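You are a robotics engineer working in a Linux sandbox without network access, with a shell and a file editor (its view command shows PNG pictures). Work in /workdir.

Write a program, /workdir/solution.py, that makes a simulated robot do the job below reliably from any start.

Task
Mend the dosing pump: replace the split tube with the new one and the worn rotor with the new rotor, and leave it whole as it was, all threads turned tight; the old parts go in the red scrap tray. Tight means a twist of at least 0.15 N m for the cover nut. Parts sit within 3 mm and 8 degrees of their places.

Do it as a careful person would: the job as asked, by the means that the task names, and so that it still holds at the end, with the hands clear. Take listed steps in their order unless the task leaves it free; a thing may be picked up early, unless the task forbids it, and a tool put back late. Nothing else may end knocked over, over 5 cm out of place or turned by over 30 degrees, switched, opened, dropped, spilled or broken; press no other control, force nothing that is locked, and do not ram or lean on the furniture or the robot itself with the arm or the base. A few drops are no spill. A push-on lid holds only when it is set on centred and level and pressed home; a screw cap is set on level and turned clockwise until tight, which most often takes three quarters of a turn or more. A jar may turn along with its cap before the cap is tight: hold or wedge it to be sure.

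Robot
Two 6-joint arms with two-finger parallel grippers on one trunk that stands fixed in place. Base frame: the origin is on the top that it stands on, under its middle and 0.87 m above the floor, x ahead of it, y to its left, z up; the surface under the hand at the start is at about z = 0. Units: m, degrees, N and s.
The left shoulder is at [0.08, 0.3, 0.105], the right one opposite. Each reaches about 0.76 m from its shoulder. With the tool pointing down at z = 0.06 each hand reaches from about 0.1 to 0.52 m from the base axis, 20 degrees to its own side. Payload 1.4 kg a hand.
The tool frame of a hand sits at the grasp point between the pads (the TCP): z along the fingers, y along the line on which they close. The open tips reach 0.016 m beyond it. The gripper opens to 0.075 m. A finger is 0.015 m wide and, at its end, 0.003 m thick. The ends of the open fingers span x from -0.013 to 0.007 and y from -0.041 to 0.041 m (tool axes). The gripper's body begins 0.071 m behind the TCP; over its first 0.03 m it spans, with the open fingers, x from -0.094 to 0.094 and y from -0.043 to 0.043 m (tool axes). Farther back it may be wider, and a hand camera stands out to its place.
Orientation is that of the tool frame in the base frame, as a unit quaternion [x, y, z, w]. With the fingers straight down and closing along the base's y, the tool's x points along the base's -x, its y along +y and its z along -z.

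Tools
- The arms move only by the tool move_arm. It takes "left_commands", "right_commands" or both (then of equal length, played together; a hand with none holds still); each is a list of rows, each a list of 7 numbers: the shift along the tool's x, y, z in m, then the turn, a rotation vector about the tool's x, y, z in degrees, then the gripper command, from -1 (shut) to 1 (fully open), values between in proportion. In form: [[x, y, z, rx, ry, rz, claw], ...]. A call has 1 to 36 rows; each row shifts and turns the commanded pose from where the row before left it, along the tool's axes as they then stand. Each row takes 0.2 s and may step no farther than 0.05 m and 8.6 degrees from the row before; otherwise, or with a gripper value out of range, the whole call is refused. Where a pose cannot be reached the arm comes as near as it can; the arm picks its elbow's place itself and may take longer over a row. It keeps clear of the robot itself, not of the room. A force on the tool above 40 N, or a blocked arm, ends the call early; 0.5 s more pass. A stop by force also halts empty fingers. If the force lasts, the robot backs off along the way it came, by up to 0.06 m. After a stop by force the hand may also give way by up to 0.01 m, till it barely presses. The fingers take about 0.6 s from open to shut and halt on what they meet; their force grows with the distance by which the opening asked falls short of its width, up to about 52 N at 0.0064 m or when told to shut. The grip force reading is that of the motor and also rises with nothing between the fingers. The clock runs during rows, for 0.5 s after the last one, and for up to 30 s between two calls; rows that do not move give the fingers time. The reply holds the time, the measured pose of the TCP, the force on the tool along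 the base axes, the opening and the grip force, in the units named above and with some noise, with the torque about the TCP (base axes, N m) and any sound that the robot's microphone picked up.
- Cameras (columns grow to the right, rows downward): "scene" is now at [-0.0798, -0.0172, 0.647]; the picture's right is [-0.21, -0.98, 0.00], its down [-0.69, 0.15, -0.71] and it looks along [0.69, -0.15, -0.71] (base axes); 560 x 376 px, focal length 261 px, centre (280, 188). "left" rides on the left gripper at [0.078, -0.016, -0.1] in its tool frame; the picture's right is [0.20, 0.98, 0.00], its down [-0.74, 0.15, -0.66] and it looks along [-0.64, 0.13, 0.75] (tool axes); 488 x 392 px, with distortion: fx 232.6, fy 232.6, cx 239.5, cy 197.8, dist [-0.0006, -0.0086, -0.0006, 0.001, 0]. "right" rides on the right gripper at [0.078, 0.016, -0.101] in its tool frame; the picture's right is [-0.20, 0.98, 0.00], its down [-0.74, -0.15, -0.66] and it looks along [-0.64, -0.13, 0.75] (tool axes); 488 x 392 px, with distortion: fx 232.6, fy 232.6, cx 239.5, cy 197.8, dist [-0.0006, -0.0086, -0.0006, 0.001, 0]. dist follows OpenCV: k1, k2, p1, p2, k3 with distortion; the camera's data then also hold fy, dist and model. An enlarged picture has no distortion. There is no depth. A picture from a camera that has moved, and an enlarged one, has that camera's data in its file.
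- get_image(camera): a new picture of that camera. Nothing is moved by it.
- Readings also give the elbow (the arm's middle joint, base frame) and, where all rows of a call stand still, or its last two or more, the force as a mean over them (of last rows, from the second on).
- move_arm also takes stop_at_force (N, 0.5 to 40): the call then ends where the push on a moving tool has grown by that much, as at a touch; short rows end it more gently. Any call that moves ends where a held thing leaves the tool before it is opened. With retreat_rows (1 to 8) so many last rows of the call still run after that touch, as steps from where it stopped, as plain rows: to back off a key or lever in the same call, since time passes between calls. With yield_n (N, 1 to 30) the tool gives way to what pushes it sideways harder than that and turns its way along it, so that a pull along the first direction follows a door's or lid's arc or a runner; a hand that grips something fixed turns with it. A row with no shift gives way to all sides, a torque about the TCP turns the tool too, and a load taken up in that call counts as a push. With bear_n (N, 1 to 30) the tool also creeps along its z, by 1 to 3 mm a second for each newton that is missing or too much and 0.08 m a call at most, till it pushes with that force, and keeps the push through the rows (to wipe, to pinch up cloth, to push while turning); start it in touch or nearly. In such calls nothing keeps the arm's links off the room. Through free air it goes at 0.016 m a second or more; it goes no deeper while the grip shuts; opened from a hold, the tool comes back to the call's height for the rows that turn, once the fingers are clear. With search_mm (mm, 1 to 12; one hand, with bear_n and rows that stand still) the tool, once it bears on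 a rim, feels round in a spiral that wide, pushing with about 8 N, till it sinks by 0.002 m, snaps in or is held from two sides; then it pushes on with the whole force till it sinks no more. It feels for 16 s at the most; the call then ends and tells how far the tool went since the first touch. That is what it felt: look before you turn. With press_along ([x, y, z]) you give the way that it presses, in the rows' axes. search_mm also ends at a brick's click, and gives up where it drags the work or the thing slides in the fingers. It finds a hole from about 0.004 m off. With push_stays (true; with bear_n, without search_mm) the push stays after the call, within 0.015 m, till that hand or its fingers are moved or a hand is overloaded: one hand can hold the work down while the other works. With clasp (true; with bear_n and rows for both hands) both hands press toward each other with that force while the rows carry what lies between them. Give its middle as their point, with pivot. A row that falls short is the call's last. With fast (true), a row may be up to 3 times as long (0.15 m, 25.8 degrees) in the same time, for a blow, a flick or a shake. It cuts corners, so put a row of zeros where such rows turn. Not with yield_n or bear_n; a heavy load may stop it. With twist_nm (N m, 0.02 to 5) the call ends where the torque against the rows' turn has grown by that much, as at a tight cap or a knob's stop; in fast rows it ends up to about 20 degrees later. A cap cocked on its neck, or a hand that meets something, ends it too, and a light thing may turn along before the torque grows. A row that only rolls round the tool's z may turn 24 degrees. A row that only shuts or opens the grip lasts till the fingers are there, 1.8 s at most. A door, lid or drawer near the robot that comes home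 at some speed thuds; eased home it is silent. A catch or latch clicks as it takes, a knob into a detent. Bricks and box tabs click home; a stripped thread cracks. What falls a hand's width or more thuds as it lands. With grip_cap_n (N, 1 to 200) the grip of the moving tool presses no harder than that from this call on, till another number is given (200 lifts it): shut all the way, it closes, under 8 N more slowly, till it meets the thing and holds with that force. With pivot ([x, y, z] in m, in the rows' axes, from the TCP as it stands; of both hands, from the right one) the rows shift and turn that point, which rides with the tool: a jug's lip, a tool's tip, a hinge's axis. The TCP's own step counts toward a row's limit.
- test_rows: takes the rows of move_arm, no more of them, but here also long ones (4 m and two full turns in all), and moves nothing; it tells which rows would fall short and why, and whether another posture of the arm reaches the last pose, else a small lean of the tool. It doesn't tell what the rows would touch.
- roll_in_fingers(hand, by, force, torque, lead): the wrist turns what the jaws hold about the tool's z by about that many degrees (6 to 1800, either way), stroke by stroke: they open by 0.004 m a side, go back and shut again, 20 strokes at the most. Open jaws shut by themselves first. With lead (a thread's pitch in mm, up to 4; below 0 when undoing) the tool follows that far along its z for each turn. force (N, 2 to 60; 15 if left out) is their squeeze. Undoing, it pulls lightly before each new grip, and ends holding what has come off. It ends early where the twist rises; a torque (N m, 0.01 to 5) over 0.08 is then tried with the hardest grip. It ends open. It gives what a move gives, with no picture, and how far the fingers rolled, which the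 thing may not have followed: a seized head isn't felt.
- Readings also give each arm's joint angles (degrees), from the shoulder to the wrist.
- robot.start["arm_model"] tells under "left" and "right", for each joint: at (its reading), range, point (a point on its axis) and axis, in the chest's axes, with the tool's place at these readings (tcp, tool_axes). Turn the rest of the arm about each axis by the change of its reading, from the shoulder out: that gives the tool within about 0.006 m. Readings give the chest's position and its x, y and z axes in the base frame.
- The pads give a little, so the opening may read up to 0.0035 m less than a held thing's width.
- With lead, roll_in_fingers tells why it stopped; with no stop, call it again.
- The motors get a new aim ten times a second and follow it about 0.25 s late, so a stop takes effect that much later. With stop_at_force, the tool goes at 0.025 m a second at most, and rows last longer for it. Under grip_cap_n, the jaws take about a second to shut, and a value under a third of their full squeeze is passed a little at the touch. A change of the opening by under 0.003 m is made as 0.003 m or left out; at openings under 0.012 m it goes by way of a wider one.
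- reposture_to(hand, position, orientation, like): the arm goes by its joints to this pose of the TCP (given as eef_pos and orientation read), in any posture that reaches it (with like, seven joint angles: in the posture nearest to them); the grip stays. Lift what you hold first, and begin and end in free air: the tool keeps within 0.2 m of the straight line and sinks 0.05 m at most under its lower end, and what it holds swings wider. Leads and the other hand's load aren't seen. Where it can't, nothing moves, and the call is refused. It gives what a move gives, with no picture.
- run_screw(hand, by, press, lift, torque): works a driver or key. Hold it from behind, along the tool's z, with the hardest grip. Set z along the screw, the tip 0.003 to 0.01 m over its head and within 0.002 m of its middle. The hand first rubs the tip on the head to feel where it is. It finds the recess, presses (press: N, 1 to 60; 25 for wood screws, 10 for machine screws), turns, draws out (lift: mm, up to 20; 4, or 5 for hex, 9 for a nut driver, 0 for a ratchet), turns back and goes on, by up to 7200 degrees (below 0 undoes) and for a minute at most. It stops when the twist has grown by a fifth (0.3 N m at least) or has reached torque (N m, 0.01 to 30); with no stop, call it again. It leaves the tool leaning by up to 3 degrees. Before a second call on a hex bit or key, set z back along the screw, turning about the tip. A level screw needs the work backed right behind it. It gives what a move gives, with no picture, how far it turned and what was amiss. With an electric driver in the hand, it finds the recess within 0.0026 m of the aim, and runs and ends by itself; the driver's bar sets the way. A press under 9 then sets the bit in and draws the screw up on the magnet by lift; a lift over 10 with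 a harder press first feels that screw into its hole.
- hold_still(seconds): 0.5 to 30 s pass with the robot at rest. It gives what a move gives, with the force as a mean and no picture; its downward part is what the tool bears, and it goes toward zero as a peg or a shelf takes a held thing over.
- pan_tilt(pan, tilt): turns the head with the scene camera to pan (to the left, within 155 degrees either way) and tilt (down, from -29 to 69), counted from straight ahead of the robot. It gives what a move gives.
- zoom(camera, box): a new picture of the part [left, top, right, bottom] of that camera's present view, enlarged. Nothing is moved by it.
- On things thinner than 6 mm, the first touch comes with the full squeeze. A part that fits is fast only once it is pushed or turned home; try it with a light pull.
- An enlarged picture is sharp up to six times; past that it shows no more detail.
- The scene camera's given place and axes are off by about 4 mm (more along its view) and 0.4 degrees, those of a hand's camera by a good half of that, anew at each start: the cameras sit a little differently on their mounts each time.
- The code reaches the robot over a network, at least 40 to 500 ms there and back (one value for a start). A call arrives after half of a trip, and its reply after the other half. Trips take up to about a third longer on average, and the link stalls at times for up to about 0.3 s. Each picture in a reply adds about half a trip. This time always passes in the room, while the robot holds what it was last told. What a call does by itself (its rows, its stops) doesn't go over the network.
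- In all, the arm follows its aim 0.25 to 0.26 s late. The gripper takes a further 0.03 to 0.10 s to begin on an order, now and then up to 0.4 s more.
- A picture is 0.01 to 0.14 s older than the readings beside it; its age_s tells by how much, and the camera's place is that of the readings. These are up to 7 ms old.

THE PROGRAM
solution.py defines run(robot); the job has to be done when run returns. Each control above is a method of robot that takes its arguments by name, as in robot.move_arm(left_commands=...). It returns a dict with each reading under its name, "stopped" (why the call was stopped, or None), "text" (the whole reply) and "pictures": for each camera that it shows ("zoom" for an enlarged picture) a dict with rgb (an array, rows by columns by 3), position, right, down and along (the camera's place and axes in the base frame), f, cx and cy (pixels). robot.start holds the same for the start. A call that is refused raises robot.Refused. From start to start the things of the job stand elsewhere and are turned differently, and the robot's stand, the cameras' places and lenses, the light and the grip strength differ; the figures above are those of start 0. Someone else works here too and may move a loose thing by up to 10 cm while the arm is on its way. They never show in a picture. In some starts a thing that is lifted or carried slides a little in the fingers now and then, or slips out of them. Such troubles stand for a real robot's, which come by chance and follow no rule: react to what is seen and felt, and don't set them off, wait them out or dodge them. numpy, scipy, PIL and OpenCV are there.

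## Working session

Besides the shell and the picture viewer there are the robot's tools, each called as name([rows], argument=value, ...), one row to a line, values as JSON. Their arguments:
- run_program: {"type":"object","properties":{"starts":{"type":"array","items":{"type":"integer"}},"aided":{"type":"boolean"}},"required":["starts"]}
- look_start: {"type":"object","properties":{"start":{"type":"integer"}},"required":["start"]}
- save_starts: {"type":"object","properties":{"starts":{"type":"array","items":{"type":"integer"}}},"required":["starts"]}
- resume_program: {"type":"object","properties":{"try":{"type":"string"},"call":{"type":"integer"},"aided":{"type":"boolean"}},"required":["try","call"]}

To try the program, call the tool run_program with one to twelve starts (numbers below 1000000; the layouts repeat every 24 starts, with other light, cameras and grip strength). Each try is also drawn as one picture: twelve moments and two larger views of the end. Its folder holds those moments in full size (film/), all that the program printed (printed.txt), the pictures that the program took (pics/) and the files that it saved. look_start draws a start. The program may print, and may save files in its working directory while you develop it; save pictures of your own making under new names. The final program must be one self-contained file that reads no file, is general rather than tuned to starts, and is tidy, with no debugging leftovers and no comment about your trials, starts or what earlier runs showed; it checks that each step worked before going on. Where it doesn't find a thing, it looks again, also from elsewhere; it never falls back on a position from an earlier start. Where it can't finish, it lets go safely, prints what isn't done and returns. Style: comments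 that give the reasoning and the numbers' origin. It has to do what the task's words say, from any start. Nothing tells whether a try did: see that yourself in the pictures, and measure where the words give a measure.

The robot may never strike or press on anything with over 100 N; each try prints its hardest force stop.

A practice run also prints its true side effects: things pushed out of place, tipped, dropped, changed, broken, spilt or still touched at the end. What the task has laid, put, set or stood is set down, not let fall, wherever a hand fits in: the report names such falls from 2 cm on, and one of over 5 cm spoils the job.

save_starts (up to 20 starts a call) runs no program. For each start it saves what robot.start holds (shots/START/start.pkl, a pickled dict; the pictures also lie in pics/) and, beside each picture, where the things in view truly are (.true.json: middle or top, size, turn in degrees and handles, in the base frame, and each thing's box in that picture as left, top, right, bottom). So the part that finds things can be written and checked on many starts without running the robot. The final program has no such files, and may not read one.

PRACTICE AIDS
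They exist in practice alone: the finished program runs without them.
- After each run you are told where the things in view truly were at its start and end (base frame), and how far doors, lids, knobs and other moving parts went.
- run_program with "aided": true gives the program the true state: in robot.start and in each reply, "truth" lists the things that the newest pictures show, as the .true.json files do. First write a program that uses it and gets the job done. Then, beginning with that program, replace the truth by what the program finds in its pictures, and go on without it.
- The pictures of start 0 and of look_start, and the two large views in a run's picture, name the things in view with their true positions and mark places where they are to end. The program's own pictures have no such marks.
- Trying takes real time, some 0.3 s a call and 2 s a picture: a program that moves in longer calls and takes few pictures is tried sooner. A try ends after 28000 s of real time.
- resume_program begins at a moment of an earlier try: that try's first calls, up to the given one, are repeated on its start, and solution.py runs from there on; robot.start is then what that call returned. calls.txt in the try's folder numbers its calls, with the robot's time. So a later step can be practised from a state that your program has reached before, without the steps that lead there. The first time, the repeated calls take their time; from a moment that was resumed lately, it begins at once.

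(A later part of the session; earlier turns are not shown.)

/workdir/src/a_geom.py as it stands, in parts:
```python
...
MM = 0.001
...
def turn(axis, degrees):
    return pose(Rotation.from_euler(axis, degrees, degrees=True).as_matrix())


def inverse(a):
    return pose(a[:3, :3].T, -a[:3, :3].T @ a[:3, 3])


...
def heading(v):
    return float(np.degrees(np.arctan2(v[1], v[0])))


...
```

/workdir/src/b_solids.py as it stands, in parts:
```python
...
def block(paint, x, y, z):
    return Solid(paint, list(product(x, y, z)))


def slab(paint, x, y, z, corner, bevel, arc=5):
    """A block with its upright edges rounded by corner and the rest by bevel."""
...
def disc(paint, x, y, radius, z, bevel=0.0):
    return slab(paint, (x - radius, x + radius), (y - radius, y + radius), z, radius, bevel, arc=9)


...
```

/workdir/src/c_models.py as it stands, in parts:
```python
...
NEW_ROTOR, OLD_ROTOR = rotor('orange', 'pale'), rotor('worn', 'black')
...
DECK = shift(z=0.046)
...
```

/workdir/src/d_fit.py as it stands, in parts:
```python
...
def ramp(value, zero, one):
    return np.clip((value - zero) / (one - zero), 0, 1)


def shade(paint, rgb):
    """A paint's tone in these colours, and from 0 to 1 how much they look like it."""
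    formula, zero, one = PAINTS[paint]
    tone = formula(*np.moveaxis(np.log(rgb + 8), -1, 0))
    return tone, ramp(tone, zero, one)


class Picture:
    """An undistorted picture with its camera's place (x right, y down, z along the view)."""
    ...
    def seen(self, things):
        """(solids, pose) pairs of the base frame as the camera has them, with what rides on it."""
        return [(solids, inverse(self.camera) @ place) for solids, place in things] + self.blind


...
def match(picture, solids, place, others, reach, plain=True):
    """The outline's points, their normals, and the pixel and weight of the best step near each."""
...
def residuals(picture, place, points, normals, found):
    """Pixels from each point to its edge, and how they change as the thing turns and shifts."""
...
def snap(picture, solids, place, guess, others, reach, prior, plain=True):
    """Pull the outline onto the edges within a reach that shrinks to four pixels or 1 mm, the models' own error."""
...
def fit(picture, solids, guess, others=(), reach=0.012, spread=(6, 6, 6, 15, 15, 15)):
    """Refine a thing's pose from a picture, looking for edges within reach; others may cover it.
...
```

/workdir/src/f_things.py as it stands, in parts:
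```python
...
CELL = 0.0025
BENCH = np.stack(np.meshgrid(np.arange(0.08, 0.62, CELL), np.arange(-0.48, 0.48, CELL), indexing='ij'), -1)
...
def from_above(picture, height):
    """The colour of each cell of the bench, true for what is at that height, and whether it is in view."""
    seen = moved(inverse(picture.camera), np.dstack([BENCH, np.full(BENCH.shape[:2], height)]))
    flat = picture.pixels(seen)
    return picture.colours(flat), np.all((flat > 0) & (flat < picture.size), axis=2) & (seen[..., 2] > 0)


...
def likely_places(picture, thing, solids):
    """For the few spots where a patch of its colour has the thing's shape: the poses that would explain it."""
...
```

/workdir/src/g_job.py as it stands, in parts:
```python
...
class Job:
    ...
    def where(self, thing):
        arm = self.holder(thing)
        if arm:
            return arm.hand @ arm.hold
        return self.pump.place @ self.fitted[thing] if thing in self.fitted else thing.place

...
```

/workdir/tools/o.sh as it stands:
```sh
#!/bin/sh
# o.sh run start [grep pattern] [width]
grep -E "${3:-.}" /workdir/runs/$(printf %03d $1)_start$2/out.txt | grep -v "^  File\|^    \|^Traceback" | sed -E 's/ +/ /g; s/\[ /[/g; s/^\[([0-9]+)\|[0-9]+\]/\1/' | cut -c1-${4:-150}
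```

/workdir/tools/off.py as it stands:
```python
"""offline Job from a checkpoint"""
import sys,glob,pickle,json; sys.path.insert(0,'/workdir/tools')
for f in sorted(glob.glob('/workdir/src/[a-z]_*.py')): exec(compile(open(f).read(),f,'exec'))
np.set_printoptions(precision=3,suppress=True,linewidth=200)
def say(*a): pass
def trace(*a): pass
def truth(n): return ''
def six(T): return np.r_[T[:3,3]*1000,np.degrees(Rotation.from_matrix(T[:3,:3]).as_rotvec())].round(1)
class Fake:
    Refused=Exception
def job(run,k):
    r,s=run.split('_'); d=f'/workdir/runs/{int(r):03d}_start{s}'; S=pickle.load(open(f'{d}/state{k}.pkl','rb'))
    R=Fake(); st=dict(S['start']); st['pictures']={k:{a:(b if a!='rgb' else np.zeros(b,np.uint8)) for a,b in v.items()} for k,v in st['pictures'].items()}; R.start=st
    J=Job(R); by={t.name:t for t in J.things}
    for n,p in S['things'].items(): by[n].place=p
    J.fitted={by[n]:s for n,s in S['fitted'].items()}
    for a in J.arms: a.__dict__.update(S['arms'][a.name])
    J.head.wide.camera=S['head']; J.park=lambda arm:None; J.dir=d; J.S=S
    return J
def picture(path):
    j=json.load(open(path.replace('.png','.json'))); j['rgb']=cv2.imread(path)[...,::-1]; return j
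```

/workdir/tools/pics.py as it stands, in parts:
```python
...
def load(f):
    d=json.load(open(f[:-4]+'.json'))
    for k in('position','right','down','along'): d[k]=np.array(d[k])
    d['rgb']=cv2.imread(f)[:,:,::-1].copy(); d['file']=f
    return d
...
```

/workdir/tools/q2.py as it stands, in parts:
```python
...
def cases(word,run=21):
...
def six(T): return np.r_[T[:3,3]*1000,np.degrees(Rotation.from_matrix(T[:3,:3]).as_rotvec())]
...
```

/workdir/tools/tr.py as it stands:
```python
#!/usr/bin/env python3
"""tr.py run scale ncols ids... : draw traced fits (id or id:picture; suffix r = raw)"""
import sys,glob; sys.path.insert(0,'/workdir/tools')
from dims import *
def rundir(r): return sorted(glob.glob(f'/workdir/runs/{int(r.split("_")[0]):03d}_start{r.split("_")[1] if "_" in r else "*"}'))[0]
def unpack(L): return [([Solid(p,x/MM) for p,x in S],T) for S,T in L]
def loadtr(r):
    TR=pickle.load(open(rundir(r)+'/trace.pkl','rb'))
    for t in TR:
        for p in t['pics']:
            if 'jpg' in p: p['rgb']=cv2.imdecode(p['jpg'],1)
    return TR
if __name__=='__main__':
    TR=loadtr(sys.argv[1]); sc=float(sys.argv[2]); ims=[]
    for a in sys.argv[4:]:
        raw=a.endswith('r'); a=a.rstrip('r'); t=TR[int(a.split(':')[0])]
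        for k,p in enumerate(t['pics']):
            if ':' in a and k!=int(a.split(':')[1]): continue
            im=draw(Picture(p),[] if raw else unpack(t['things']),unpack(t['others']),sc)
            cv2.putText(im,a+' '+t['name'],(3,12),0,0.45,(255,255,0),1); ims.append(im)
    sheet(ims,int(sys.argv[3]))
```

```bash
cd /workdir; awk '/STEP 8/,/STEP 9/' runs/021_start34/out.txt | grep -vE "#[0-9]+ " | sed -E 's/ +/ /g; s/\[ /[/g; s/^\[([0-9]+)\|[0-9]+\]/\1/' | cut -c1-130 | awk 'NR<=26 || (/sink/ && NR%4==0) || !/sink/' | head -90
```

```text
598 === STEP 8 put the nut on after call 551
598 plan cover nut right 0 16 [390.1 -11.4 90.3 0.2 0.1 -29.5] True
605 sight cover nut 0.7935 [-7.2 10.4 0.1 1.4 2.4 0.2]
609 sight cover nut 0.867 [0.6 0.3 -0.5 0.5 0.4 -1.7]
613 sight cover nut 0.8566 [-0.5 -0.1 0.1 0.1 0.1 0.9]
620 lifted cover nut -0.002 0.0295 ([0.297, -0.138, 0.052], -112.0, 0)
623 pump 0.8049 [4.2 -4.4 -0.1 -1.1 -0.6 0. ]
623 load cover nut 0.8995 [0.4 0.3 0. 0.2 0.2 0. ]
623 line up 0.017 [2.8 -2.8 19.7 -1.3 -0.1 -0.2]
627 pump 0.7738 [1.6 -0.3 -0.1 -0.1 -0.8 0.1]
627 load cover nut 0.892 [-0. 0. 0. 0.1 0. 0. ]
627 line up 0.017 [0.3 0. 16.8 0.1 -0.6 -0.2]
631 sink 0 [-0.9 0.3 13. 0.2 0.1 -0.4] [-0.12 0.88] [3.2 2.4 2.9]
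632 sink 0 [-0.1 0.5 12.5 -0.2 -0. -0.3] [0.37 1.27] [1.1 0.7 2. ]
633 sink 1 [-0.1 0.5 12.4 -0.2 -0. -0.3] [1.22 1.49] [-0.1 -0.1 0.4]
634 sink 2 [-0.4 0.1 12.3 0. -0.1 -0.4] [1.62 2.1 ] [0. -0.7 0.4]
634 sink 3 [0.3 -0.6 12.2 0. -0.1 -0.4] [1.47 2.23] [-2.8 -2.2 -1.7]
635 sink 4 [0.1 -0.8 12.5 0. -0.1 -0.4] [0.53 2.55] [-1.1 -1.3 1. ]
636 sink 5 [0.6 -0.6 12.7 -0.3 -0.1 -0.3] [-0.53 2.15] [0.7 0.7 2.9]
637 sink 6 [0.4 -0.7 12.8 -0.8 -0.2 -0.4] [-1.63 1.22] [3.4 3. 4. ]
638 sink 7 [0. -0.7 12.6 -1. -0.2 -0.4] [-2.29 0.11] [1.2 -0.1 2.8]
638 sink 8 [-0.2 -0.8 12.5 -1. -0.2 -0.4] [-2.29 -0.91] [1.4 0.7 3. ]
639 sink 9 [-1. -0.6 12.5 -1. -0.2 -0.4] [-1.86 -0.47] [-2. -0.6 0.3]
640 sink 10 [0.5 -0.6 12.8 -0.9 -0.2 -0.3] [-0.87 -0.36] [2. 1.9 1.3]
641 sink 11 [0.2 -0.7 12.5 -0.8 -0.2 -0.4] [-0.83 0.61] [-0.8 -1.1 0.2]
642 sink 12 [0.8 -0.6 12.6 -0.9 -0.2 -0.3] [-1.45 0.99] [-0.8 -1.1 1.5]
643 sink 14 [0.8 -0.6 12.7 -1. -0.3 -0.4] [-4.06 -0.98] [0.9 0.4 2.9]
646 sink 18 [-0.3 0.5 12.5 -0.5 -0.1 -0.3] [0.85 0.94] [-2. -1.2 1.4]
650 sink 22 [1. -0.1 12.5 -0.7 -0.1 -0.5] [-0.72 0.02] [0.9 0.9 3. ]
653 sink 26 [-0.8 -0.7 12.3 -0.4 -0.1 -0.4] [1.21 0.85] [-1. -1.2 1.6]
656 sink 30 [1.2 -0.2 12.6 -1.2 -0.3 -0.4] [-2.15 -1.42] [1.8 0.9 3.5]
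659 sink 34 [-0.7 -0.5 12.4 -0.8 -0.1 -0.2] [1.32 0.5 ] [-1.5 0.4 1.6]
660 CAUGHT 0.006 0.013
660 MISSED None start_thread < move None
661 plan cover nut right 0 16 [390.1 -11.4 90.3 0.2 0. -19.5] True
663 pump 0.7913 [0.1 0.3 -0.2 0.1 0. 0.1]
663 load cover nut 0.8937 [-0. 0. 0. 0. 0. 0.]
663 line up 0.017 [0.3 1. 18.3 -0.1 -0.1 -0.2]
668 sink 0 [-0.7 -0.2 13.2 -0.1 0.2 0.4] [-0.42 0.46] [1.5 0.3 1.1]
671 sink 3 [-0. -0.2 12.7 -0.5 0.1 0.4] [0.44 1.86] [-1.6 -0.6 0.1]
675 sink 7 [-0.3 -0.2 12.8 -0.7 0.1 0.3] [-0.74 -0.01] [1. 0.5 3. ]
678 sink 11 [0.2 -0.2 12.5 -0.3 0.1 0.3] [1.39 1.74] [-1.6 -1.4 1.4]
681 sink 15 [-1.2 -0.5 13.2 -1.4 -0.2 0.3] [-2. -0.62] [3.4 2.3 3.6]
684 sink 19 [0.7 -0.3 12.5 -0.7 -0. 0.4] [1.07 2.19] [-3.2 -2.7 0. ]
688 sink 23 [-0.4 -0.5 12.7 -1.4 -0.2 0.3] [-2.97 -1.73] [1.5 0.4 3.6]
691 sink 27 [1.4 -0.4 12.5 -0.9 -0.2 0.4] [-0.21 1.54] [-2.4 -2.1 1.4]
694 sink 31 [-1. -0.6 12.8 -1.9 -0.4 0.2] [-4.41 -2.58] [1.1 1.7 3.8]
697 sink 35 [1. -0.2 12.6 -0.8 -0.3 0.3] [-0.21 2.07] [-2.7 -2.4 0.6]
697 CAUGHT 0.006 0.0132
697 MISSED None start_thread < move None
698 plan cover nut right 0 16 [390.1 -11.4 90.3 0.2 0. -19.5] True
701 pump 0.7729 [-0.4 -0.4 0. -0. -0. 0.1]
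701 load cover nut 0.8983 [-0. 0. -0. 0. 0. 0.]
701 line up 0.017 [-0.6 0.6 17.8 0.2 0.1 -0.1]
707 sink 0 [-0.6 0. 12.8 -0.4 -0.1 -0.1] [0.07 0.48] [-3. -1.7 0.3]
710 sink 4 [1.5 -1. 12.9 -0.5 -0.1 0. ] [0.73 -0.93] [0.1 -0.5 1. ]
713 sink 8 [-0.8 -0.5 12.6 -1.4 -0.4 0.1] [-1.79 -3.87] [-1.6 0.2 0.3]
717 sink 12 [0.6 -0.2 12.8 -1. -0.4 0.2] [0.45 -0.75] [-1.3 -0.8 0.1]
720 sink 16 [-1.3 0.4 12.9 -1.3 -0.3 0.1] [-0.92 -3.07] [2. 1.7 1.1]
723 sink 20 [1.5 -1.5 12.9 -0.7 -0.3 0.1] [-0.41 0.56] [0.9 0.6 1.9]
726 sink 24 [-1.2 0.4 13.2 -1.9 -0.5 0.2] [-2.46 -4. ] [2.1 2. 3.2]
730 sink 28 [1.4 -1.5 12.7 -0.6 -0.2 0. ] [-0.62 0.95] [0.9 0.1 1.8]
733 sink 32 [-1.4 -0.5 12.8 -1.8 -0.4 0.4] [-2.96 -5. ] [0.2 -0.5 2.9]
735 CAUGHT 0.006 0.0129
735 MISSED None start_thread < move None
737 plan cover nut right 0 16 [390.1 -11.4 90.3 0.2 0. -19.5] True
739 pump 0.7717 [1.2 1.2 0.8 0.1 0.1 -0.3]
739 load cover nut 0.9075 [-0. 0. 0. 0. 0. 0.]
739 line up 0.017 [0.9 0.6 15.9 0.4 0.2 0.3]
746 sink 0 [0.9 -0.3 11.9 -0.6 -0.3 0.1] [-0.12 -0.36] [-2.2 -1.5 -0.7]
749 sink 4 [1.7 0.1 12.1 -0.6 -0.3 0.2] [0.39 0.6 ] [-2.7 -2.4 -1.1]
753 sink 8 [-0.8 -0.5 12.1 -0.9 -0.3 -0.1] [-1.68 -0.59] [0.5 1.2 0.8]
756 sink 12 [1.3 -0.4 12.5 -0.8 -0.2 -0. ] [-1.5 1.68] [1.3 0.7 1.6]
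759 sink 16 [-1.3 1.7 12.1 -0.9 -0.2 -0.1] [-0.53 -0.09] [-1.7 -1.2 -1.2]
762 sink 20 [1. -2.2 12.5 -1. -0.4 -0.1] [-2.27 0.7 ] [1. 1.2 1.7]
765 sink 24 [-1.6 2.1 11.7 -1. -0.3 -0.1] [-0.58 -0.31] [-0.9 -0.8 -0.3]
769 sink 2 [-0.9 1. 11.1 0.8 0.2 -0.2] [3.99 5. ] [-2.7 -0.9 -0.4]
772 sink 6 [-0.5 1.4 8.2 1. 0.2 -0.3] [3.87 5. ] [0.7 0.3 0.1]
773 sunk 0.006 0
779 pull 0.001 0.0283 ([0.397, -0.023, 0.106], 77.0, 0) ([0.391, -0.025, 0.051], -70.0, 0)
783 call 762 move_arm right hand out of reach, approached as far as the arm can: row 3 (row 3: joint 4 at its end (1 is at the sho
783 === STEP 9 tighten the nut after call 762
```

```bash
cd /workdir/tools; cat > q4.py <<'E'
from q2 import *
D=cases('new rotor')
def model(L,W,z0,cr,bv,zl,hub,hole,pinx,pinr,rx,rr,rz0,rz1,L2,top):
    paint='orange'
    solids = [slab(paint, (-L, L), (-W, W), (z0, top), cr, bv), slab(paint, (-L2, L2), (-W, W), (0, zl), cr, bv),
              block(paint, (-hub, hub), (-W, W), (1, 20)), block('hole', (-hole, hole), (-hole, hole), (top-.1, top+.05))]
    for x in (-1, 1):
        solids += [disc('pin', x*pinx, 0, pinr, (top-.3, top+.1)), disc('pale', x*rx, 0, rr, (rz0, rz1))]
    return solids
G=[]
for p,pump,pl in D:
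    r=inverse(pump@DECK)@pl; G.append((p,pump@DECK@turn('z',heading(r[:3,0]))))
def score(x):
    M=model(*x); out=[]
    for p,g in G:
        prior=np.diag(1/np.r_[np.radians((.05,.05,3)),np.array((.5,.5,.05))*MM]**2); c=inverse(p.camera)@g; oth=p.seen([])
        pl,sh=snap(p,M,c,c,oth,1.5*MM,prior)
        P,N,F,W=match(p,M,pl,oth,7); miss=residuals(p,pl,P,N,F)[0]; out.append(np.mean(np.where(W>0.3,np.exp(-(miss/1.5)**2),0)))
    return np.mean(out)
def ev(x):
    M=model(*x); out=[]
    for p,g in G:
        pl,sh=fit(p,M,g,reach=0.004,spread=(2,2,2,2,2,4)); e=six(inverse(g)@pl); az=heading((inverse(g)@p.camera)[:3,3]); Rz=turn('z',-az)[:3,:3]
        out.append([sh,*(Rz@e[:3]),*(Rz@e[3:])[:2]])
    out=np.array(out); return 'mean %s sd %s'%(out.mean(0).round(2),out.std(0).round(2))
x=np.array([25,10,14,8,0.9,3,7.6,6,17,2.5,17,9,3,14,25,24.]); best=score(x); print(best,ev(x),flush=True)
with Pool(2) as P:
  for it,d in enumerate((0.6,0.3,0.15)):
    for k in (0,1,2,3,4,7,8,10,11,12,13,14,15):
        while True:
            Y=[x.copy(),x.copy()]; Y[0][k]+=d; Y[1][k]-=d
            if k==4: Y[1][k]=max(Y[1][k],0.1)
            s=P.map(score,Y)
            if max(s)>best+1e-3: best=max(s); x=Y[int(np.argmax(s))]
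            else: break
    print(x,best,ev(x),flush=True)
E
time python3 q4.py
```

```text
0.6284195586335583 mean [ 0.77 -0.93 -0.53 -0.82 -1.39  1.39] sd [0.04 0.67 0.74 0.72 1.67 0.8 ]
[25.  10.  14.   8.   0.9  3.   7.6  6.  17.   2.5 17.6  9.   2.4 14.6 25.  24. ] 0.6489103729096727 mean [ 0.78 -0.77 -0.63 -0.73 -1.61  1.12] sd [0.04 0.57 0.51 0.61 1.06 0.58]
[25.  10.  14.   8.   0.9  3.   7.6  6.  17.   2.5 17.6  9.   2.4 14.6 25.  24. ] 0.6489103729096727 mean [ 0.78 -0.77 -0.63 -0.73 -1.61  1.12] sd [0.04 0.57 0.51 0.61 1.06 0.58]
[25.  10.  14.   8.   0.9  3.   7.6  6.  17.   2.5 17.6  9.   2.4 14.6 25.  24. ] 0.6489103729096727 mean [ 0.78 -0.77 -0.63 -0.73 -1.61  1.12] sd [0.04 0.57 0.51 0.61 1.06 0.58]
real	2m11.612s
user	3m49.718s
sys	0m25.692s
```

```bash
cd /workdir/tools; cat > q5.py <<'E'
from q2 import *
D=cases('new rotor')
G=[]
for p,pump,pl in D:
    r=inverse(pump@DECK)@pl; G.append((p,pump@DECK@turn('z',heading(r[:3,0]))))
def ev(sp):
    out=[]
    for p,g in G:
        pl,sh=fit(p,NEW_ROTOR,g,reach=0.004,spread=sp); e=six(inverse(g)@pl); az=heading((inverse(g)@p.camera)[:3,3]); Rz=turn('z',-az)[:3,:3]
        out.append([sh,*(Rz@e[:3]),*(Rz@e[3:])[:2],np.linalg.norm(e[:3])])
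    out=np.array(out); return '%s mean %s sd %s max %s'%(sp,out.mean(0).round(2),out.std(0).round(2),out[:,-1].max())
for sp in ((2,2,2,2,2,4),(1,1,2,2,2,4),(.5,.5,2,2,2,4),(.3,.3,2,2,2,4)): print(ev(sp))
E
time python3 q5.py; cd ..; tools/o.sh 21 52 . 170 | tail -32
```

```text
(2, 2, 2, 2, 2, 4) mean [ 0.77 -0.93 -0.53 -0.82 -1.39  1.39  1.66] sd [0.04 0.67 0.74 0.72 1.67 0.8  0.75] max 2.668428441576879
(1, 1, 2, 2, 2, 4) mean [ 0.75 -0.1  -0.36 -0.23 -0.97  0.28  1.07] sd [0.05 0.65 0.43 0.9  0.89 0.3  0.68] max 2.2416358937502103
(0.5, 0.5, 2, 2, 2, 4) mean [ 0.73  0.31 -0.01  0.36 -0.2   0.03  0.54] sd [0.05 0.26 0.14 0.23 0.2  0.11 0.28] max 1.1480049362983635
(0.3, 0.3, 2, 2, 2, 4) mean [ 0.73  0.29  0.02  0.32 -0.11  0.02  0.5 ] sd [0.06 0.26 0.14 0.24 0.12 0.06 0.28] max 1.0950545725537004
451 sink 0 [0.3 -0.6 21.2 -0.1 0.1 -0.3] [0.24 0.11] [0.7 0.8 0.3]
451 sink 0 [-0.9 0.1 18. -0.2 0.3 -0.4] [-0.3 -0.27] [0.2 1.1 0.6]
451 sunk 0.018 0
451 #75 look 0.96
451 pump 0.9578 [-0.7 -0.2 0.5 -0.8 0. -0.1]
451 #76 look 0.87
451 load pump cover 0.8717 [-0. 0. 0. 0. 0. -0.]
451 line up 0.018 [-0.2 -0.6 17.5 0.7 0.3 -0.3]
455 sink 0 [-0.3 -0.2 15.6 0. 0. -0.2] [0.11 -0.35] [-0.6 -0.4 -1.3]
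456 sink 0 [-0.1 -0.4 12.4 0. 0. -0.2] [0.41 -0.61] [0.6 1. 0.2]
457 sink 0 [0.1 -0.1 9.3 0. 0. -0.2] [0.6 -0.58] [0.6 0.7 -0.9]
458 sink 0 [0.1 -0.4 6.4 -0.1 -0. -0.1] [0.89 -0.67] [-1. 0.1 -0.7]
458 sink 0 [-0. -0.2 3.1 -0.2 -0.1 -0.1] [0.87 -0.76] [-1. 0.9 0.3]
459 sink 0 [-0.2 -1. 0.5 -0.2 -0.1 -0.1] [1.54 -1.37] [-0.7 0.5 1.8]
459 sunk 0.0 0
464 #77 look 0.94
464 pump 0.9386 [1.4 0.4 -1.1 0.5 -0.2 0.2]
464 #78 look 0.97
464 seated pump cover 0.9677 [-0.6 0.4 0.1 0.6 0.9 -0.5] ([0.285, -0.033, 0.069], -119.0, 0) ([0.275, -0.027, 0.051], -119.0, 0)
464 === STEP 8 put the nut on after call 381
464 plan cover nut right 0 0 [278. -28.5 91.4 -0.3 -0. -58.9] True
473 #79 look 0.69
473 sight cover nut 0.6923 [-1.6 2.2 0.5 0. -0.5 1.1]
475 #80 look 0.73
475 sight cover nut 0.7283 [0.2 1.5 0. -0.3 0.3 1.2]
478 MISSED cover nut reach_round < move ([0.246, -0.17, 0.009], -113.0, 0)
486 #81 search cover nut 1 0.28 ([0.199, -0.042, 0.011], 1) ([0.246, -0.17, 0.009], -113.0, 0)
486 #82 search cover nut 1 0.28 ([0.199, -0.042, 0.011], 1) ([0.246, -0.17, 0.009], -113.0, 0)
486 #83 search cover nut 1 0.28 ([0.199, -0.042, 0.011], 1) ([0.246, -0.17, 0.009], -113.0, 0)
486 #84 search cover nut 1 0.28 ([0.199, -0.042, 0.011], 1) ([0.246, -0.17, 0.009], -113.0, 0)
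486 CRASH find:854 < attempt:1296 < main:1403 < run:1375 Trouble('the cover nut is not to be found')
486 real 704 cpu 41
real	0m28.850s
user	0m46.856s
sys	0m8.091s
```

```bash
cd /workdir/tools; cat > q6.py <<'E'
import pickle,numpy as np,sys
np.set_printoptions(precision=4,suppress=True,linewidth=200)
L=pickle.load(open('/workdir/runs/%s/log.pkl'%sys.argv[1],'rb')); t0,t1=float(sys.argv[2]),float(sys.argv[3]); s=sys.argv[4] if len(sys.argv)>4 else 'right'
for k,(n,kw,r) in enumerate(L):
    if 'time' in r and t0<=r['time']<=t1 and s+'_eef_pos' in r:
        rows=np.array(kw.get(s+'_commands',[[0]*7]))
        print(k,n,r['time'],len(rows),(rows[:,:3].sum(0)*1000).round(1),'pos',np.array(r[s+'_eef_pos'])*1000,'F',r[s+'_ft_force'],'w',r[s+'_width'],'J',r[s+'_joint angles'],r['stopped'] or '')
E
python3 q6.py 021_start52 464 479; python3 tr.py 21_52 0.8 4 79 80 81 82r; ls ../runs/021_start52/pics | tail -12
```

```text
379 move_arm 464.9 7 [  0.3  -2.4 -63.3] pos [283.  -28.9 161.6] F [-0.9, -2.3, -0.9] w 0.0522 J [57.6, 11.8, 0.0, 83.5, 82.3, 90.6, -109.6] 
382 move_arm 467.6 1 [0. 0. 0.] pos [283.3 -28.7 161.6] F [1.2, -0.7, 1.4] w 0.0492 J [57.6, 11.8, 0.0, 83.5, 82.2, 90.6, -109.6] 
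383 move_arm 472.6 21 [109.   98.3  92.2] pos [ 247.9 -167.3   67.6] F [0.3, -0.1, 0.4] w 0.0492 J [36.5, 1.1, 0.0, 116.5, 61.5, 90.8, -3.7] 
384 move_arm 473.4 1 [ 0.8 -1.4  1.5] pos [ 247.7 -169.2   65.5] F [0.7, 0.5, 1.0] w 0.0492 J [36.2, 1.1, 0.0, 117.0, 61.2, 90.8, -3.9] 
386 move_arm 474.9 2 [ 1.6  2.3 24.8] pos [ 246.4 -168.8   41.6] F [-0.4, -0.4, 1.5] w 0.0492 J [36.5, 1.9, 0.0, 121.8, 54.9, 90.6, -4.4] 
387 move_arm 475.7 1 [0.6 0.8 0.9] pos [ 245.3 -168.5   40.4] F [-0.2, -0.3, 0.2] w 0.0492 J [36.7, 2.3, 0.0, 121.8, 55.0, 90.6, -4.4] 
389 move_arm 477.0 2 [-0.   1.8 18.7] pos [ 245.3 -166.7   27.3] F [1.0, -2.7, 6.9] w 0.049 J [37.2, 3.0, 0.0, 124.1, 51.4, 90.7, -5.0] 
390 move_arm 477.9 1 [1.  0.3 5.6] pos [ 245.8 -166.7   26.8] F [-0.9, -5.1, 10.2] w 0.049 J [37.2, 3.2, 0.0, 124.1, 51.3, 90.7, -5.2] 
391 move_arm 478.7 1 [1.4 0.6 5.1] pos [ 245.9 -166.6   26.6] F [-0.8, -5.8, 14.6] w 0.0488 J [37.2, 3.2, 0.0, 124.1, 51.2, 90.7, -5.3] 
432_zoom.json
432_zoom.png
439_zoom.json
439_zoom.png
440_zoom.json
440_zoom.png
441_zoom.json
441_zoom.png
442_zoom.json
442_zoom.png
443_zoom.json
443_zoom.png
```

View /workdir/tmp/m.png

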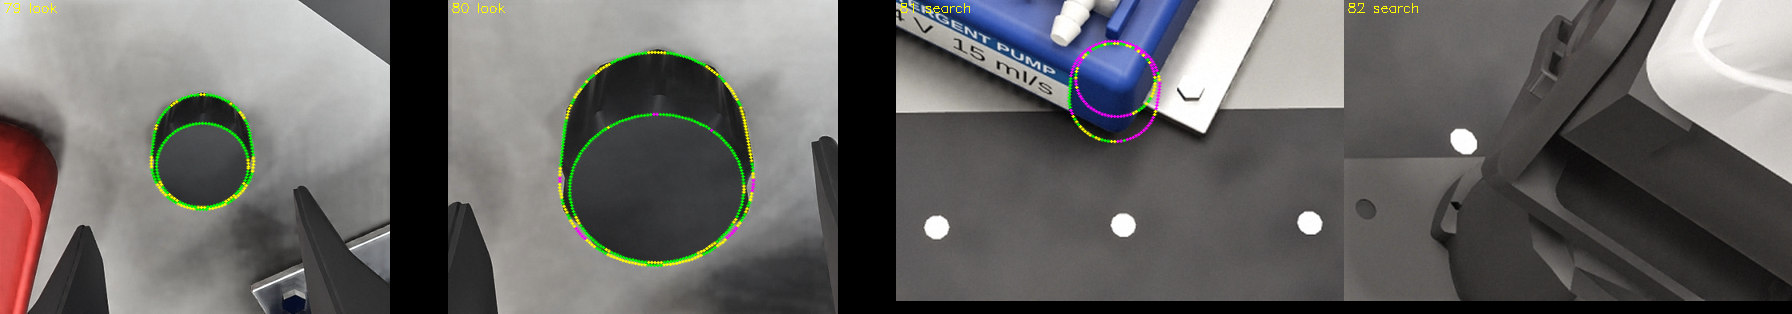

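```bash
cd /workdir/tools; cat > q7.py <<'E'
from off import *
J=job('21_52',8); P=Picture(picture(J.dir+'/pics/439_zoom.png')); P.camera=J.head.wide.camera
thing=J.nut
rgb,shown=from_above(P,0.009); tone,like=shade('black',cv2.GaussianBlur(rgb,(0,0),0.6)); side=int(thing.bulk/CELL)|1
patch = like * shown * ramp(tone - cv2.morphologyEx(tone, cv2.MORPH_OPEN, np.ones((side, side), np.uint8)), 0.1, 0.3)
im=np.vstack([rgb[::-1,::-1],np.dstack([patch*255]*3)[::-1,::-1]]).astype(np.uint8)
im=cv2.resize(im,None,fx=1.5,fy=1.5); a=np.zeros((im.shape[0],P.rgb.shape[1],3),np.uint8); a[:P.rgb.shape[0]]=P.rgb
cv2.imwrite('../tmp/m.png',np.hstack([im,a])[...,::-1])
for g in likely_places(P,thing,thing.solids): print(g[0][:3,3])
i,j=np.unravel_index(np.linalg.norm(BENCH-(0.246,-0.17),axis=2).argmin(),BENCH.shape[:2]); print(rgb[i-6:i+7:2,j-6:j+7:2].max(2))
E
python3 q7.py
```

```text
[ 0.18  -0.04   0.002]
[ 0.095 -0.312  0.002]
[0.095 0.318 0.002]
[0.298 0.43  0.002]
[[188.125 186.945  82.203  18.035  21.676  81.612 206.67 ]
 [190.781  92.688  15.086  35.858  11.469   8.625 108.486]
 [199.5    67.244  97.914  97.539  94.914  27.514  49.625]
 [139.508  90.53   90.352  93.125  93.249  79.087  68.191]
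 [110.461  90.336  90.656  91.082  93.     99.344 139.656]
 [170.094  85.027  89.719  91.312  92.172  95.895 210.789]
 [192.938 114.266  87.41   84.367  90.787 204.812 203.289]]
```

View /workdir/tmp/m.png

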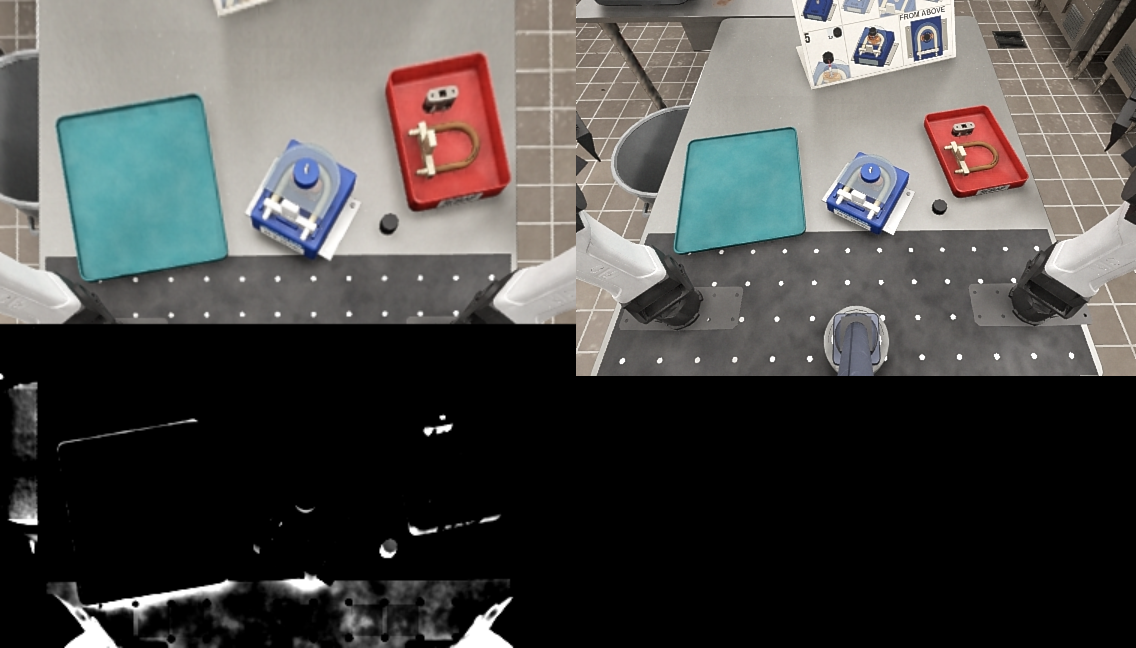

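```bash
cd /workdir; for s in 32 34; do awk '/STEP 7/,/STEP 8/' runs/021_start$s/out.txt | sed -E 's/ +/ /g; s/\[ /[/g; s/^\[([0-9]+)\|[0-9]+\]/\1/' | cut -c1-130 | awk '/line up 0.018/{f=1} f' | grep -E "sink|line up|CAUGHT|sunk|seated|load" | awk '!/sink [0-9]*[1-9] /' | head -42; echo; done
```

```text
573 line up 0.018 [-0.1 -0.1 19.3 -0.2 0.1 -0.1]
581 sink 0 [-0.4 0.2 16.6 0.2 -0.1 -0.2] [0.14 -0.56] [-0.1 0.7 -0.1]
582 sink 0 [-0.3 0.3 15.1 0.2 -0.1 -0.2] [0.17 -1.03] [-0.5 0.3 -0.1]
583 sink 0 [0.1 0.4 12.8 0.2 -0. -0.2] [0.01 -0.99] [0.1 -0.5 0.6]
584 sink 0 [-0.2 0.2 12.6 0.4 0.1 -0.2] [0.15 -1.15] [0.6 0.1 0.9]
594 sink 10 [0.3 0.9 12.4 0.7 0.3 -0.3] [0.58 -1.15] [-0.7 -0.8 1.6]
605 sink 20 [-0.8 0.4 12.8 0.6 0.4 -0. ] [0.81 0.96] [-0.7 -0.9 0.2]
615 sink 30 [-1. 0.2 12.6 0.9 0.2 0.1] [-1.48 -0.57] [1.3 1.2 6. ]
621 CAUGHT 0.0 0.0128
626 load pump cover 0.886 [0.1 -0. -0.1 -0.1 -0.1 -0.1]
626 line up 0.063 [-1.2 -1.4 62.5 -0.2 -0.4 0.2]
632 load pump cover 0.882 [0. 0. -0. -0. -0. -0.]
632 line up 0.063 [1. -0.4 63.2 -0.4 -0.2 -0.2]
639 load pump cover 0.8462 [-0. 0. 0. 0. -0. 0.]
639 line up 0.034 [-0.6 1.6 33.7 -0.3 -0. 0.2]
643 load pump cover 0.8859 [0. -0. 0. -0. 0. -0.]
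643 line up 0.034 [0.6 0.1 33.8 0.1 -0.1 0.1]
647 sink 0 [-0.6 0.4 29.8 0.2 0. 0.1] [-0.18 -0.61] [2.7 2. 0.8]
648 sink 0 [0.2 -0.3 25.2 0.1 -0.1 0.1] [0.15 -0.41] [0.7 -1.1 -0.8]
649 sink 0 [-0.1 0. 21. 0.1 -0.1 0.1] [0.18 -0.52] [-0.1 -0.4 -0.9]
650 sink 0 [-0.3 0.1 17.2 0.2 -0.1 0.1] [0.31 -0.82] [-0.7 -0.8 0.6]
650 sunk 0.018 0
650 load pump cover 0.8596 [-0.1 -0.1 0.1 -0. 0.2 0. ]
650 line up 0.018 [0. 0. 17.7 0.1 0.1 0.2]
653 sink 0 [0. -0.4 14.3 0.1 0.1 0.2] [0.48 0.26] [0.5 -1.2 0.2]
654 sink 0 [-0.5 0.1 13. 0.2 0.4 0.2] [0.55 0.12] [0.8 0.8 1.4]
655 sink 0 [-0.4 0.2 12.9 0.2 0.4 0.2] [0.53 0.08] [1.1 1.3 4.5]
666 sink 10 [0. 0.8 12.7 0.5 0.6 -0.1] [1.06 1.29] [0. -0.2 2.2]
676 sink 20 [-1.2 -0.2 12.8 0.1 0.3 -0. ] [1.09 3.9 ] [-2. -1.5 2.4]
686 sink 30 [-1.1 -0.1 13. 0.6 0.4 0. ] [-0.9 2.09] [1.3 -0.3 4.1]
692 CAUGHT 0.0 0.013
696 load pump cover 0.8793 [0.1 -0. -0.1 -0.1 -0.1 -0.1]
696 line up 0.063 [-0.7 -0.1 63.9 0.2 0.1 -0.1]
704 load pump cover 0.8347 [-0. 0. 0. 0.1 -0.1 0.1]
704 line up 0.034 [-0.8 -0.7 32.8 0.1 -0. -0.1]
711 sink 0 [0.9 -0.2 28.3 -0.1 -0.1 -0.1] [-0. 0.82] [1.9 1.5 0.6]
712 sink 0 [0. -0.1 24.4 0. -0. -0.1] [0.1 0.84] [-0.1 -0.4 -0.8]
714 sink 0 [0.5 0. 21.5 -0.1 -0. -0.1] [-0.1 1.27] [-0.2 0.2 -0.4]
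715 sink 0 [0.4 0. 18.5 -0.1 -0. -0.2] [-0.29 1.59] [-0.2 -0.4 -0.1]
715 sunk 0.018 0
715 load pump cover 0.8529 [-0.1 -0.1 0.1 -0.1 0.2 -0. ]
715 line up 0.018 [-0.4 0. 19.4 -0.2 0.3 -0. ]

478 line up 0.018 [-0.4 0. 14.4 -0.1 -0. 0.1]
483 sink 0 [0.5 0.1 12.5 -0.1 -0. 0.1] [-0.4 0.42] [0.5 0.2 -0.9]
484 sink 0 [0.5 0.4 12.5 0.3 0. 0.1] [-0.7 0.85] [2.5 1.7 2. ]
492 sink 10 [0.1 0.7 12.1 0.6 0.4 -0.1] [0.36 0.75] [-1.7 -0.7 0.3]
500 sink 20 [-1.2 0. 12.2 0.3 0.4 -0.1] [1.5 2.63] [-0.3 -1.2 1.2]
509 sink 30 [-0.8 0.6 12.7 0.7 0.6 -0. ] [-1.05 0.06] [2.8 1.6 3.6]
513 CAUGHT 0.0 0.0125
516 load pump cover 0.787 [0.1 -0. 0. -0.1 -0. 0.2]
516 line up 0.0627 [1.6 0.8 63.5 -0.3 0.1 -0.1]
520 load pump cover 0.779 [-0. -0. 0. 0. 0. 0.]
520 line up 0.0627 [-0.7 -0.2 62.4 0.1 0. 0.1]
526 load pump cover 0.7945 [0. 0.1 0. 0.1 -0.2 -0.2]
526 line up 0.034 [-0.4 -1.2 31.8 -0.1 -0.2 -0.5]
531 sink 0 [0.1 -0.4 32.3 0. -0. 0.1] [0.36 0.24] [2.3 1.3 -0.1]
532 sink 0 [0.1 -0.6 29. -0.2 -0. 0.1] [0.73 0.49] [-0.3 -1. -1.1]
533 sink 0 [0.2 0.5 26.3 0. -0. 0. ] [0.19 0.45] [2.6 2.9 0.2]
534 sink 0 [0.3 -0.4 21.8 -0.3 -0.1 -0. ] [0.25 0.72] [-0.1 0.6 -0.5]
534 sink 0 [-0. -0.2 18.4 -0.3 -0.1 -0. ] [0.21 0.6 ] [0.5 -0.1 -0.3]
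534 sunk 0.018 0
534 load pump cover 0.8 [-0.1 -0.1 -0.1 -0.1 0.1 0.1]
534 line up 0.018 [-0.3 0. 18.6 -0.2 0.1 0.1]
540 sink 0 [-0.1 0.5 15.5 0.2 0.1 -0.1] [-0.26 -0.18] [2.1 1.7 0.2]
540 sink 0 [-0.1 0.4 13.4 0.3 0.1 -0.1] [-0.43 -0.26] [2.8 2.6 1.7]
541 sink 0 [-0.4 0.3 13.2 0.4 0.2 -0.1] [-0.29 -0.53] [1.4 0.9 1.9]
549 sink 10 [-0. 0.7 12.7 0.6 0.3 -0.2] [0.1 -0.92] [-3.1 -1.9 -2. ]
557 sink 20 [-1.5 0.3 12.9 0.6 0.2 0.1] [-0.91 0.66] [-0.2 0. 0.2]
565 sink 30 [-0.2 0.9 13.4 1.4 0.5 -0.1] [-3.92 -1.5 ] [2.5 1.7 1.7]
569 CAUGHT 0.0 0.0134
573 load pump cover 0.7882 [0.1 0. 0. -0. -0. 0.1]
573 line up 0.0627 [0.6 -1.2 62.4 -0.5 -0.2 -0. ]
579 load pump cover 0.8076 [0. 0.1 0. 0.1 -0.1 -0.2]
579 line up 0.034 [-0.4 -0.4 33.9 -0. -0.2 -0.1]
582 sink 0 [0. 1.5 29.8 0.2 0.1 -0.2] [-1.29 -0.38] [3.5 2.9 1. ]
583 sink 0 [0.3 -1. 25.5 0.2 -0.1 -0.1] [-0.28 0.15] [0. 0. 0.]
584 sink 0 [0.8 0.8 22.4 0.3 -0. -0.2] [-1.07 0.69] [-1.8 -0.9 -1.9]
585 sink 0 [0.8 0.3 18.1 0.2 -0.1 -0.1] [-1.47 1.24] [2.9 2.7 0.4]
585 sunk 0.018 0
585 load pump cover 0.803 [-0.1 -0.1 0. -0.1 0.2 0.1]
585 line up 0.018 [-0.2 -0.2 17.9 0.3 -0. -0. ]
590 sink 0 [0.3 0.2 14.6 -0.3 0.2 -0.1] [-0.58 0.28] [-0.6 -0.6 -0.1]
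591 sink 0 [0.4 -0.1 10.4 -0.3 0.2 -0.1] [-0.85 0.76] [0.3 0.7 0. ]
591 sink 0 [-0.1 -0.7 6. -0.4 0.1 -0.1] [-0.53 0.86] [0. 0.7 -0.1]
```

```bash
cd /workdir; for r in 17 18 19 20 21; do python3 tools/sum.py $r 40 | grep -E "^[0-9]|SLID|LOST|MISSED" | grep -v "MISSED None" | cut -c1-125 | sed -E 's/\|.*//' | tr '\n' ';' | sed 's/  */ /g'; echo; echo; done; ls runs/021_start34; tail -5 runs/021_start34/printed.txt
```

```text
24 ; 364 MISSED new rotor sight < reach_round < move < put_in ([0.267, 0.274, 0.016], -123.0, 0); 372 MISSED new rotor sight < reach_round < move < put_in ([0.267, 0.274, 0.016], -123.0, 0); 382 MISSED new rotor sight < reach_round < move < put_in ([0.267, 0.274, 0.016], -123.0, 0); 392 MISSED new rotor sight < reach_round < move < put_in ([0.267, 0.274, 0.016], -123.0, 0); 403 MISSED new rotor sight < reach_round < move < put_in ([0.267, 0.274, 0.016], -123.0, 0); 414 MISSED new rotor sight < reach_round < move < put_in ([0.267, 0.274, 0.016], -123.0, 0);25 ;26 ;27 ;28 ;29 ;30 ; 492 MISSED pump cover reach_round < move < put_in ([0.229, -0.285, 0.023], -86.0, 0); 509 MISSED pump cover reach_round < move < put_in ([0.229, -0.285, 0.023], -86.0, 0); 525 MISSED pump cover reach_round < move < put_in ([0.229, -0.285, 0.023], -86.0, 0); 540 MISSED pump cover reach_round < move < put_in ([0.229, -0.285, 0.023], -86.0, 0); 556 MISSED pump cover reach_round < move < put_in ([0.229, -0.285, 0.023], -86.0, 0); 572 MISSED pump cover reach_round < move < put_in ([0.229, -0.285, 0.023], -86.0, 0);31 ; 310 MISSED new tube sight < reach_round < move < put_in ([0.333, 0.266, 0.021], 65.0, 0); 394 MISSED new rotor sight < reach_round < move < put_in ([0.286, 0.168, 0.016], -136.0, 0); 405 MISSED new rotor sight < reach_round < move < put_in ([0.286, 0.168, 0.016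], -136.0, 0); 418 MISSED new rotor sight < reach_round < move < put_in ([0.286, 0.168, 0.016], -136.0, 0); 429 MISSED new rotor sight < reach_round < move < put_in ([0.286, 0.168, 0.016], -136.0, 0); 440 MISSED new rotor sight < reach_round < move < put_in ([0.286, 0.168, 0.016], -136.0, 0); 451 MISSED new rotor sight < reach_round < move < put_in ([0.286, 0.168, 0.016], -136.0, 0);32 ;33 ;34 ; 450 MISSED pump cover reach_round < move < put_in ([0.553, -0.203, 0.023], -68.0, 0); 619 MISSED cover nut sight < reach_round < move ([0.541, -0.159, 0.009], 53.0, 0);35 ;







25 ;27 ; 293 MISSED new tube sight < reach_round < move < put_in ([0.328, 0.221, 0.021], 33.0, 0);30 ;31 ;32 ;34 ;35 ; 441 SLID pump cover 0.4 -6. -7.6 -11. -0.4 -0.7; 496 MISSED cover nut reach_round < move ([0.199, -0.202, 0.009], -82.0, 0);48 ;50 ; 327 SLID new tube 0.2 0. -3.8 -0.1 -0.5 -0. ;52 ; 478 MISSED cover nut reach_round < move ([0.246, -0.17, 0.009], -113.0, 0);53 ; 460 SLID new rotor 0.8 0.7 3.5 2.3 -1.3 -0.3;57 ; 430 MISSED new rotor sight < reach_round < move < put_in ([0.282, 0.188, 0.016], 64.0, 0);

calls.txt
film
film.png
log.pkl
out.txt
pics
printed.txt
solution.py
state0.pkl
state1.pkl
state2.pkl
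state3.pkl
state4.pkl
state5.pkl
state6.pkl
state7.pkl
state8.pkl
state9.pkl
trace.pklTraceback (most recent call last):
  File "/workdir/tools/sum.py", line 5, in <module>
    L=[re.sub(r' +',' ',l).replace('[ ','[') for l in open(d+'/out.txt').read().split('\n')]; out=[]; cur=''; peak=0; catches=[]; low={}; cin=0; tw=0; stops=0
                                                      ~~~~^^^^^^^^^^^^^^
FileNotFoundError: [Errno 2] No such file or directory: '/workdir/runs/018_start32/out.txt'
Traceback (most recent call last):
  File "/workdir/tools/sum.py", line 5, in <module>
    L=[re.sub(r' +',' ',l).replace('[ ','[') for l in open(d+'/out.txt').read().split('\n')]; out=[]; cur=''; peak=0; catches=[]; low={}; cin=0; tw=0; stops=0
                                                      ~~~~^^^^^^^^^^^^^^
FileNotFoundError: [Errno 2] No such file or directory: '/workdir/runs/019_start34/out.txt'
Traceback (most recent call last):
  File "/workdir/tools/sum.py", line 5, in <module>
    L=[re.sub(r' +',' ',l).replace('[ ','[') for l in open(d+'/out.txt').read().split('\n')]; out=[]; cur=''; peak=0; catches=[]; low={}; cin=0; tw=0; stops=0
                                                      ~~~~^^^^^^^^^^^^^^
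FileNotFoundError: [Errno 2] No such file or directory: '/workdir/runs/020_start28/out.txt'
```

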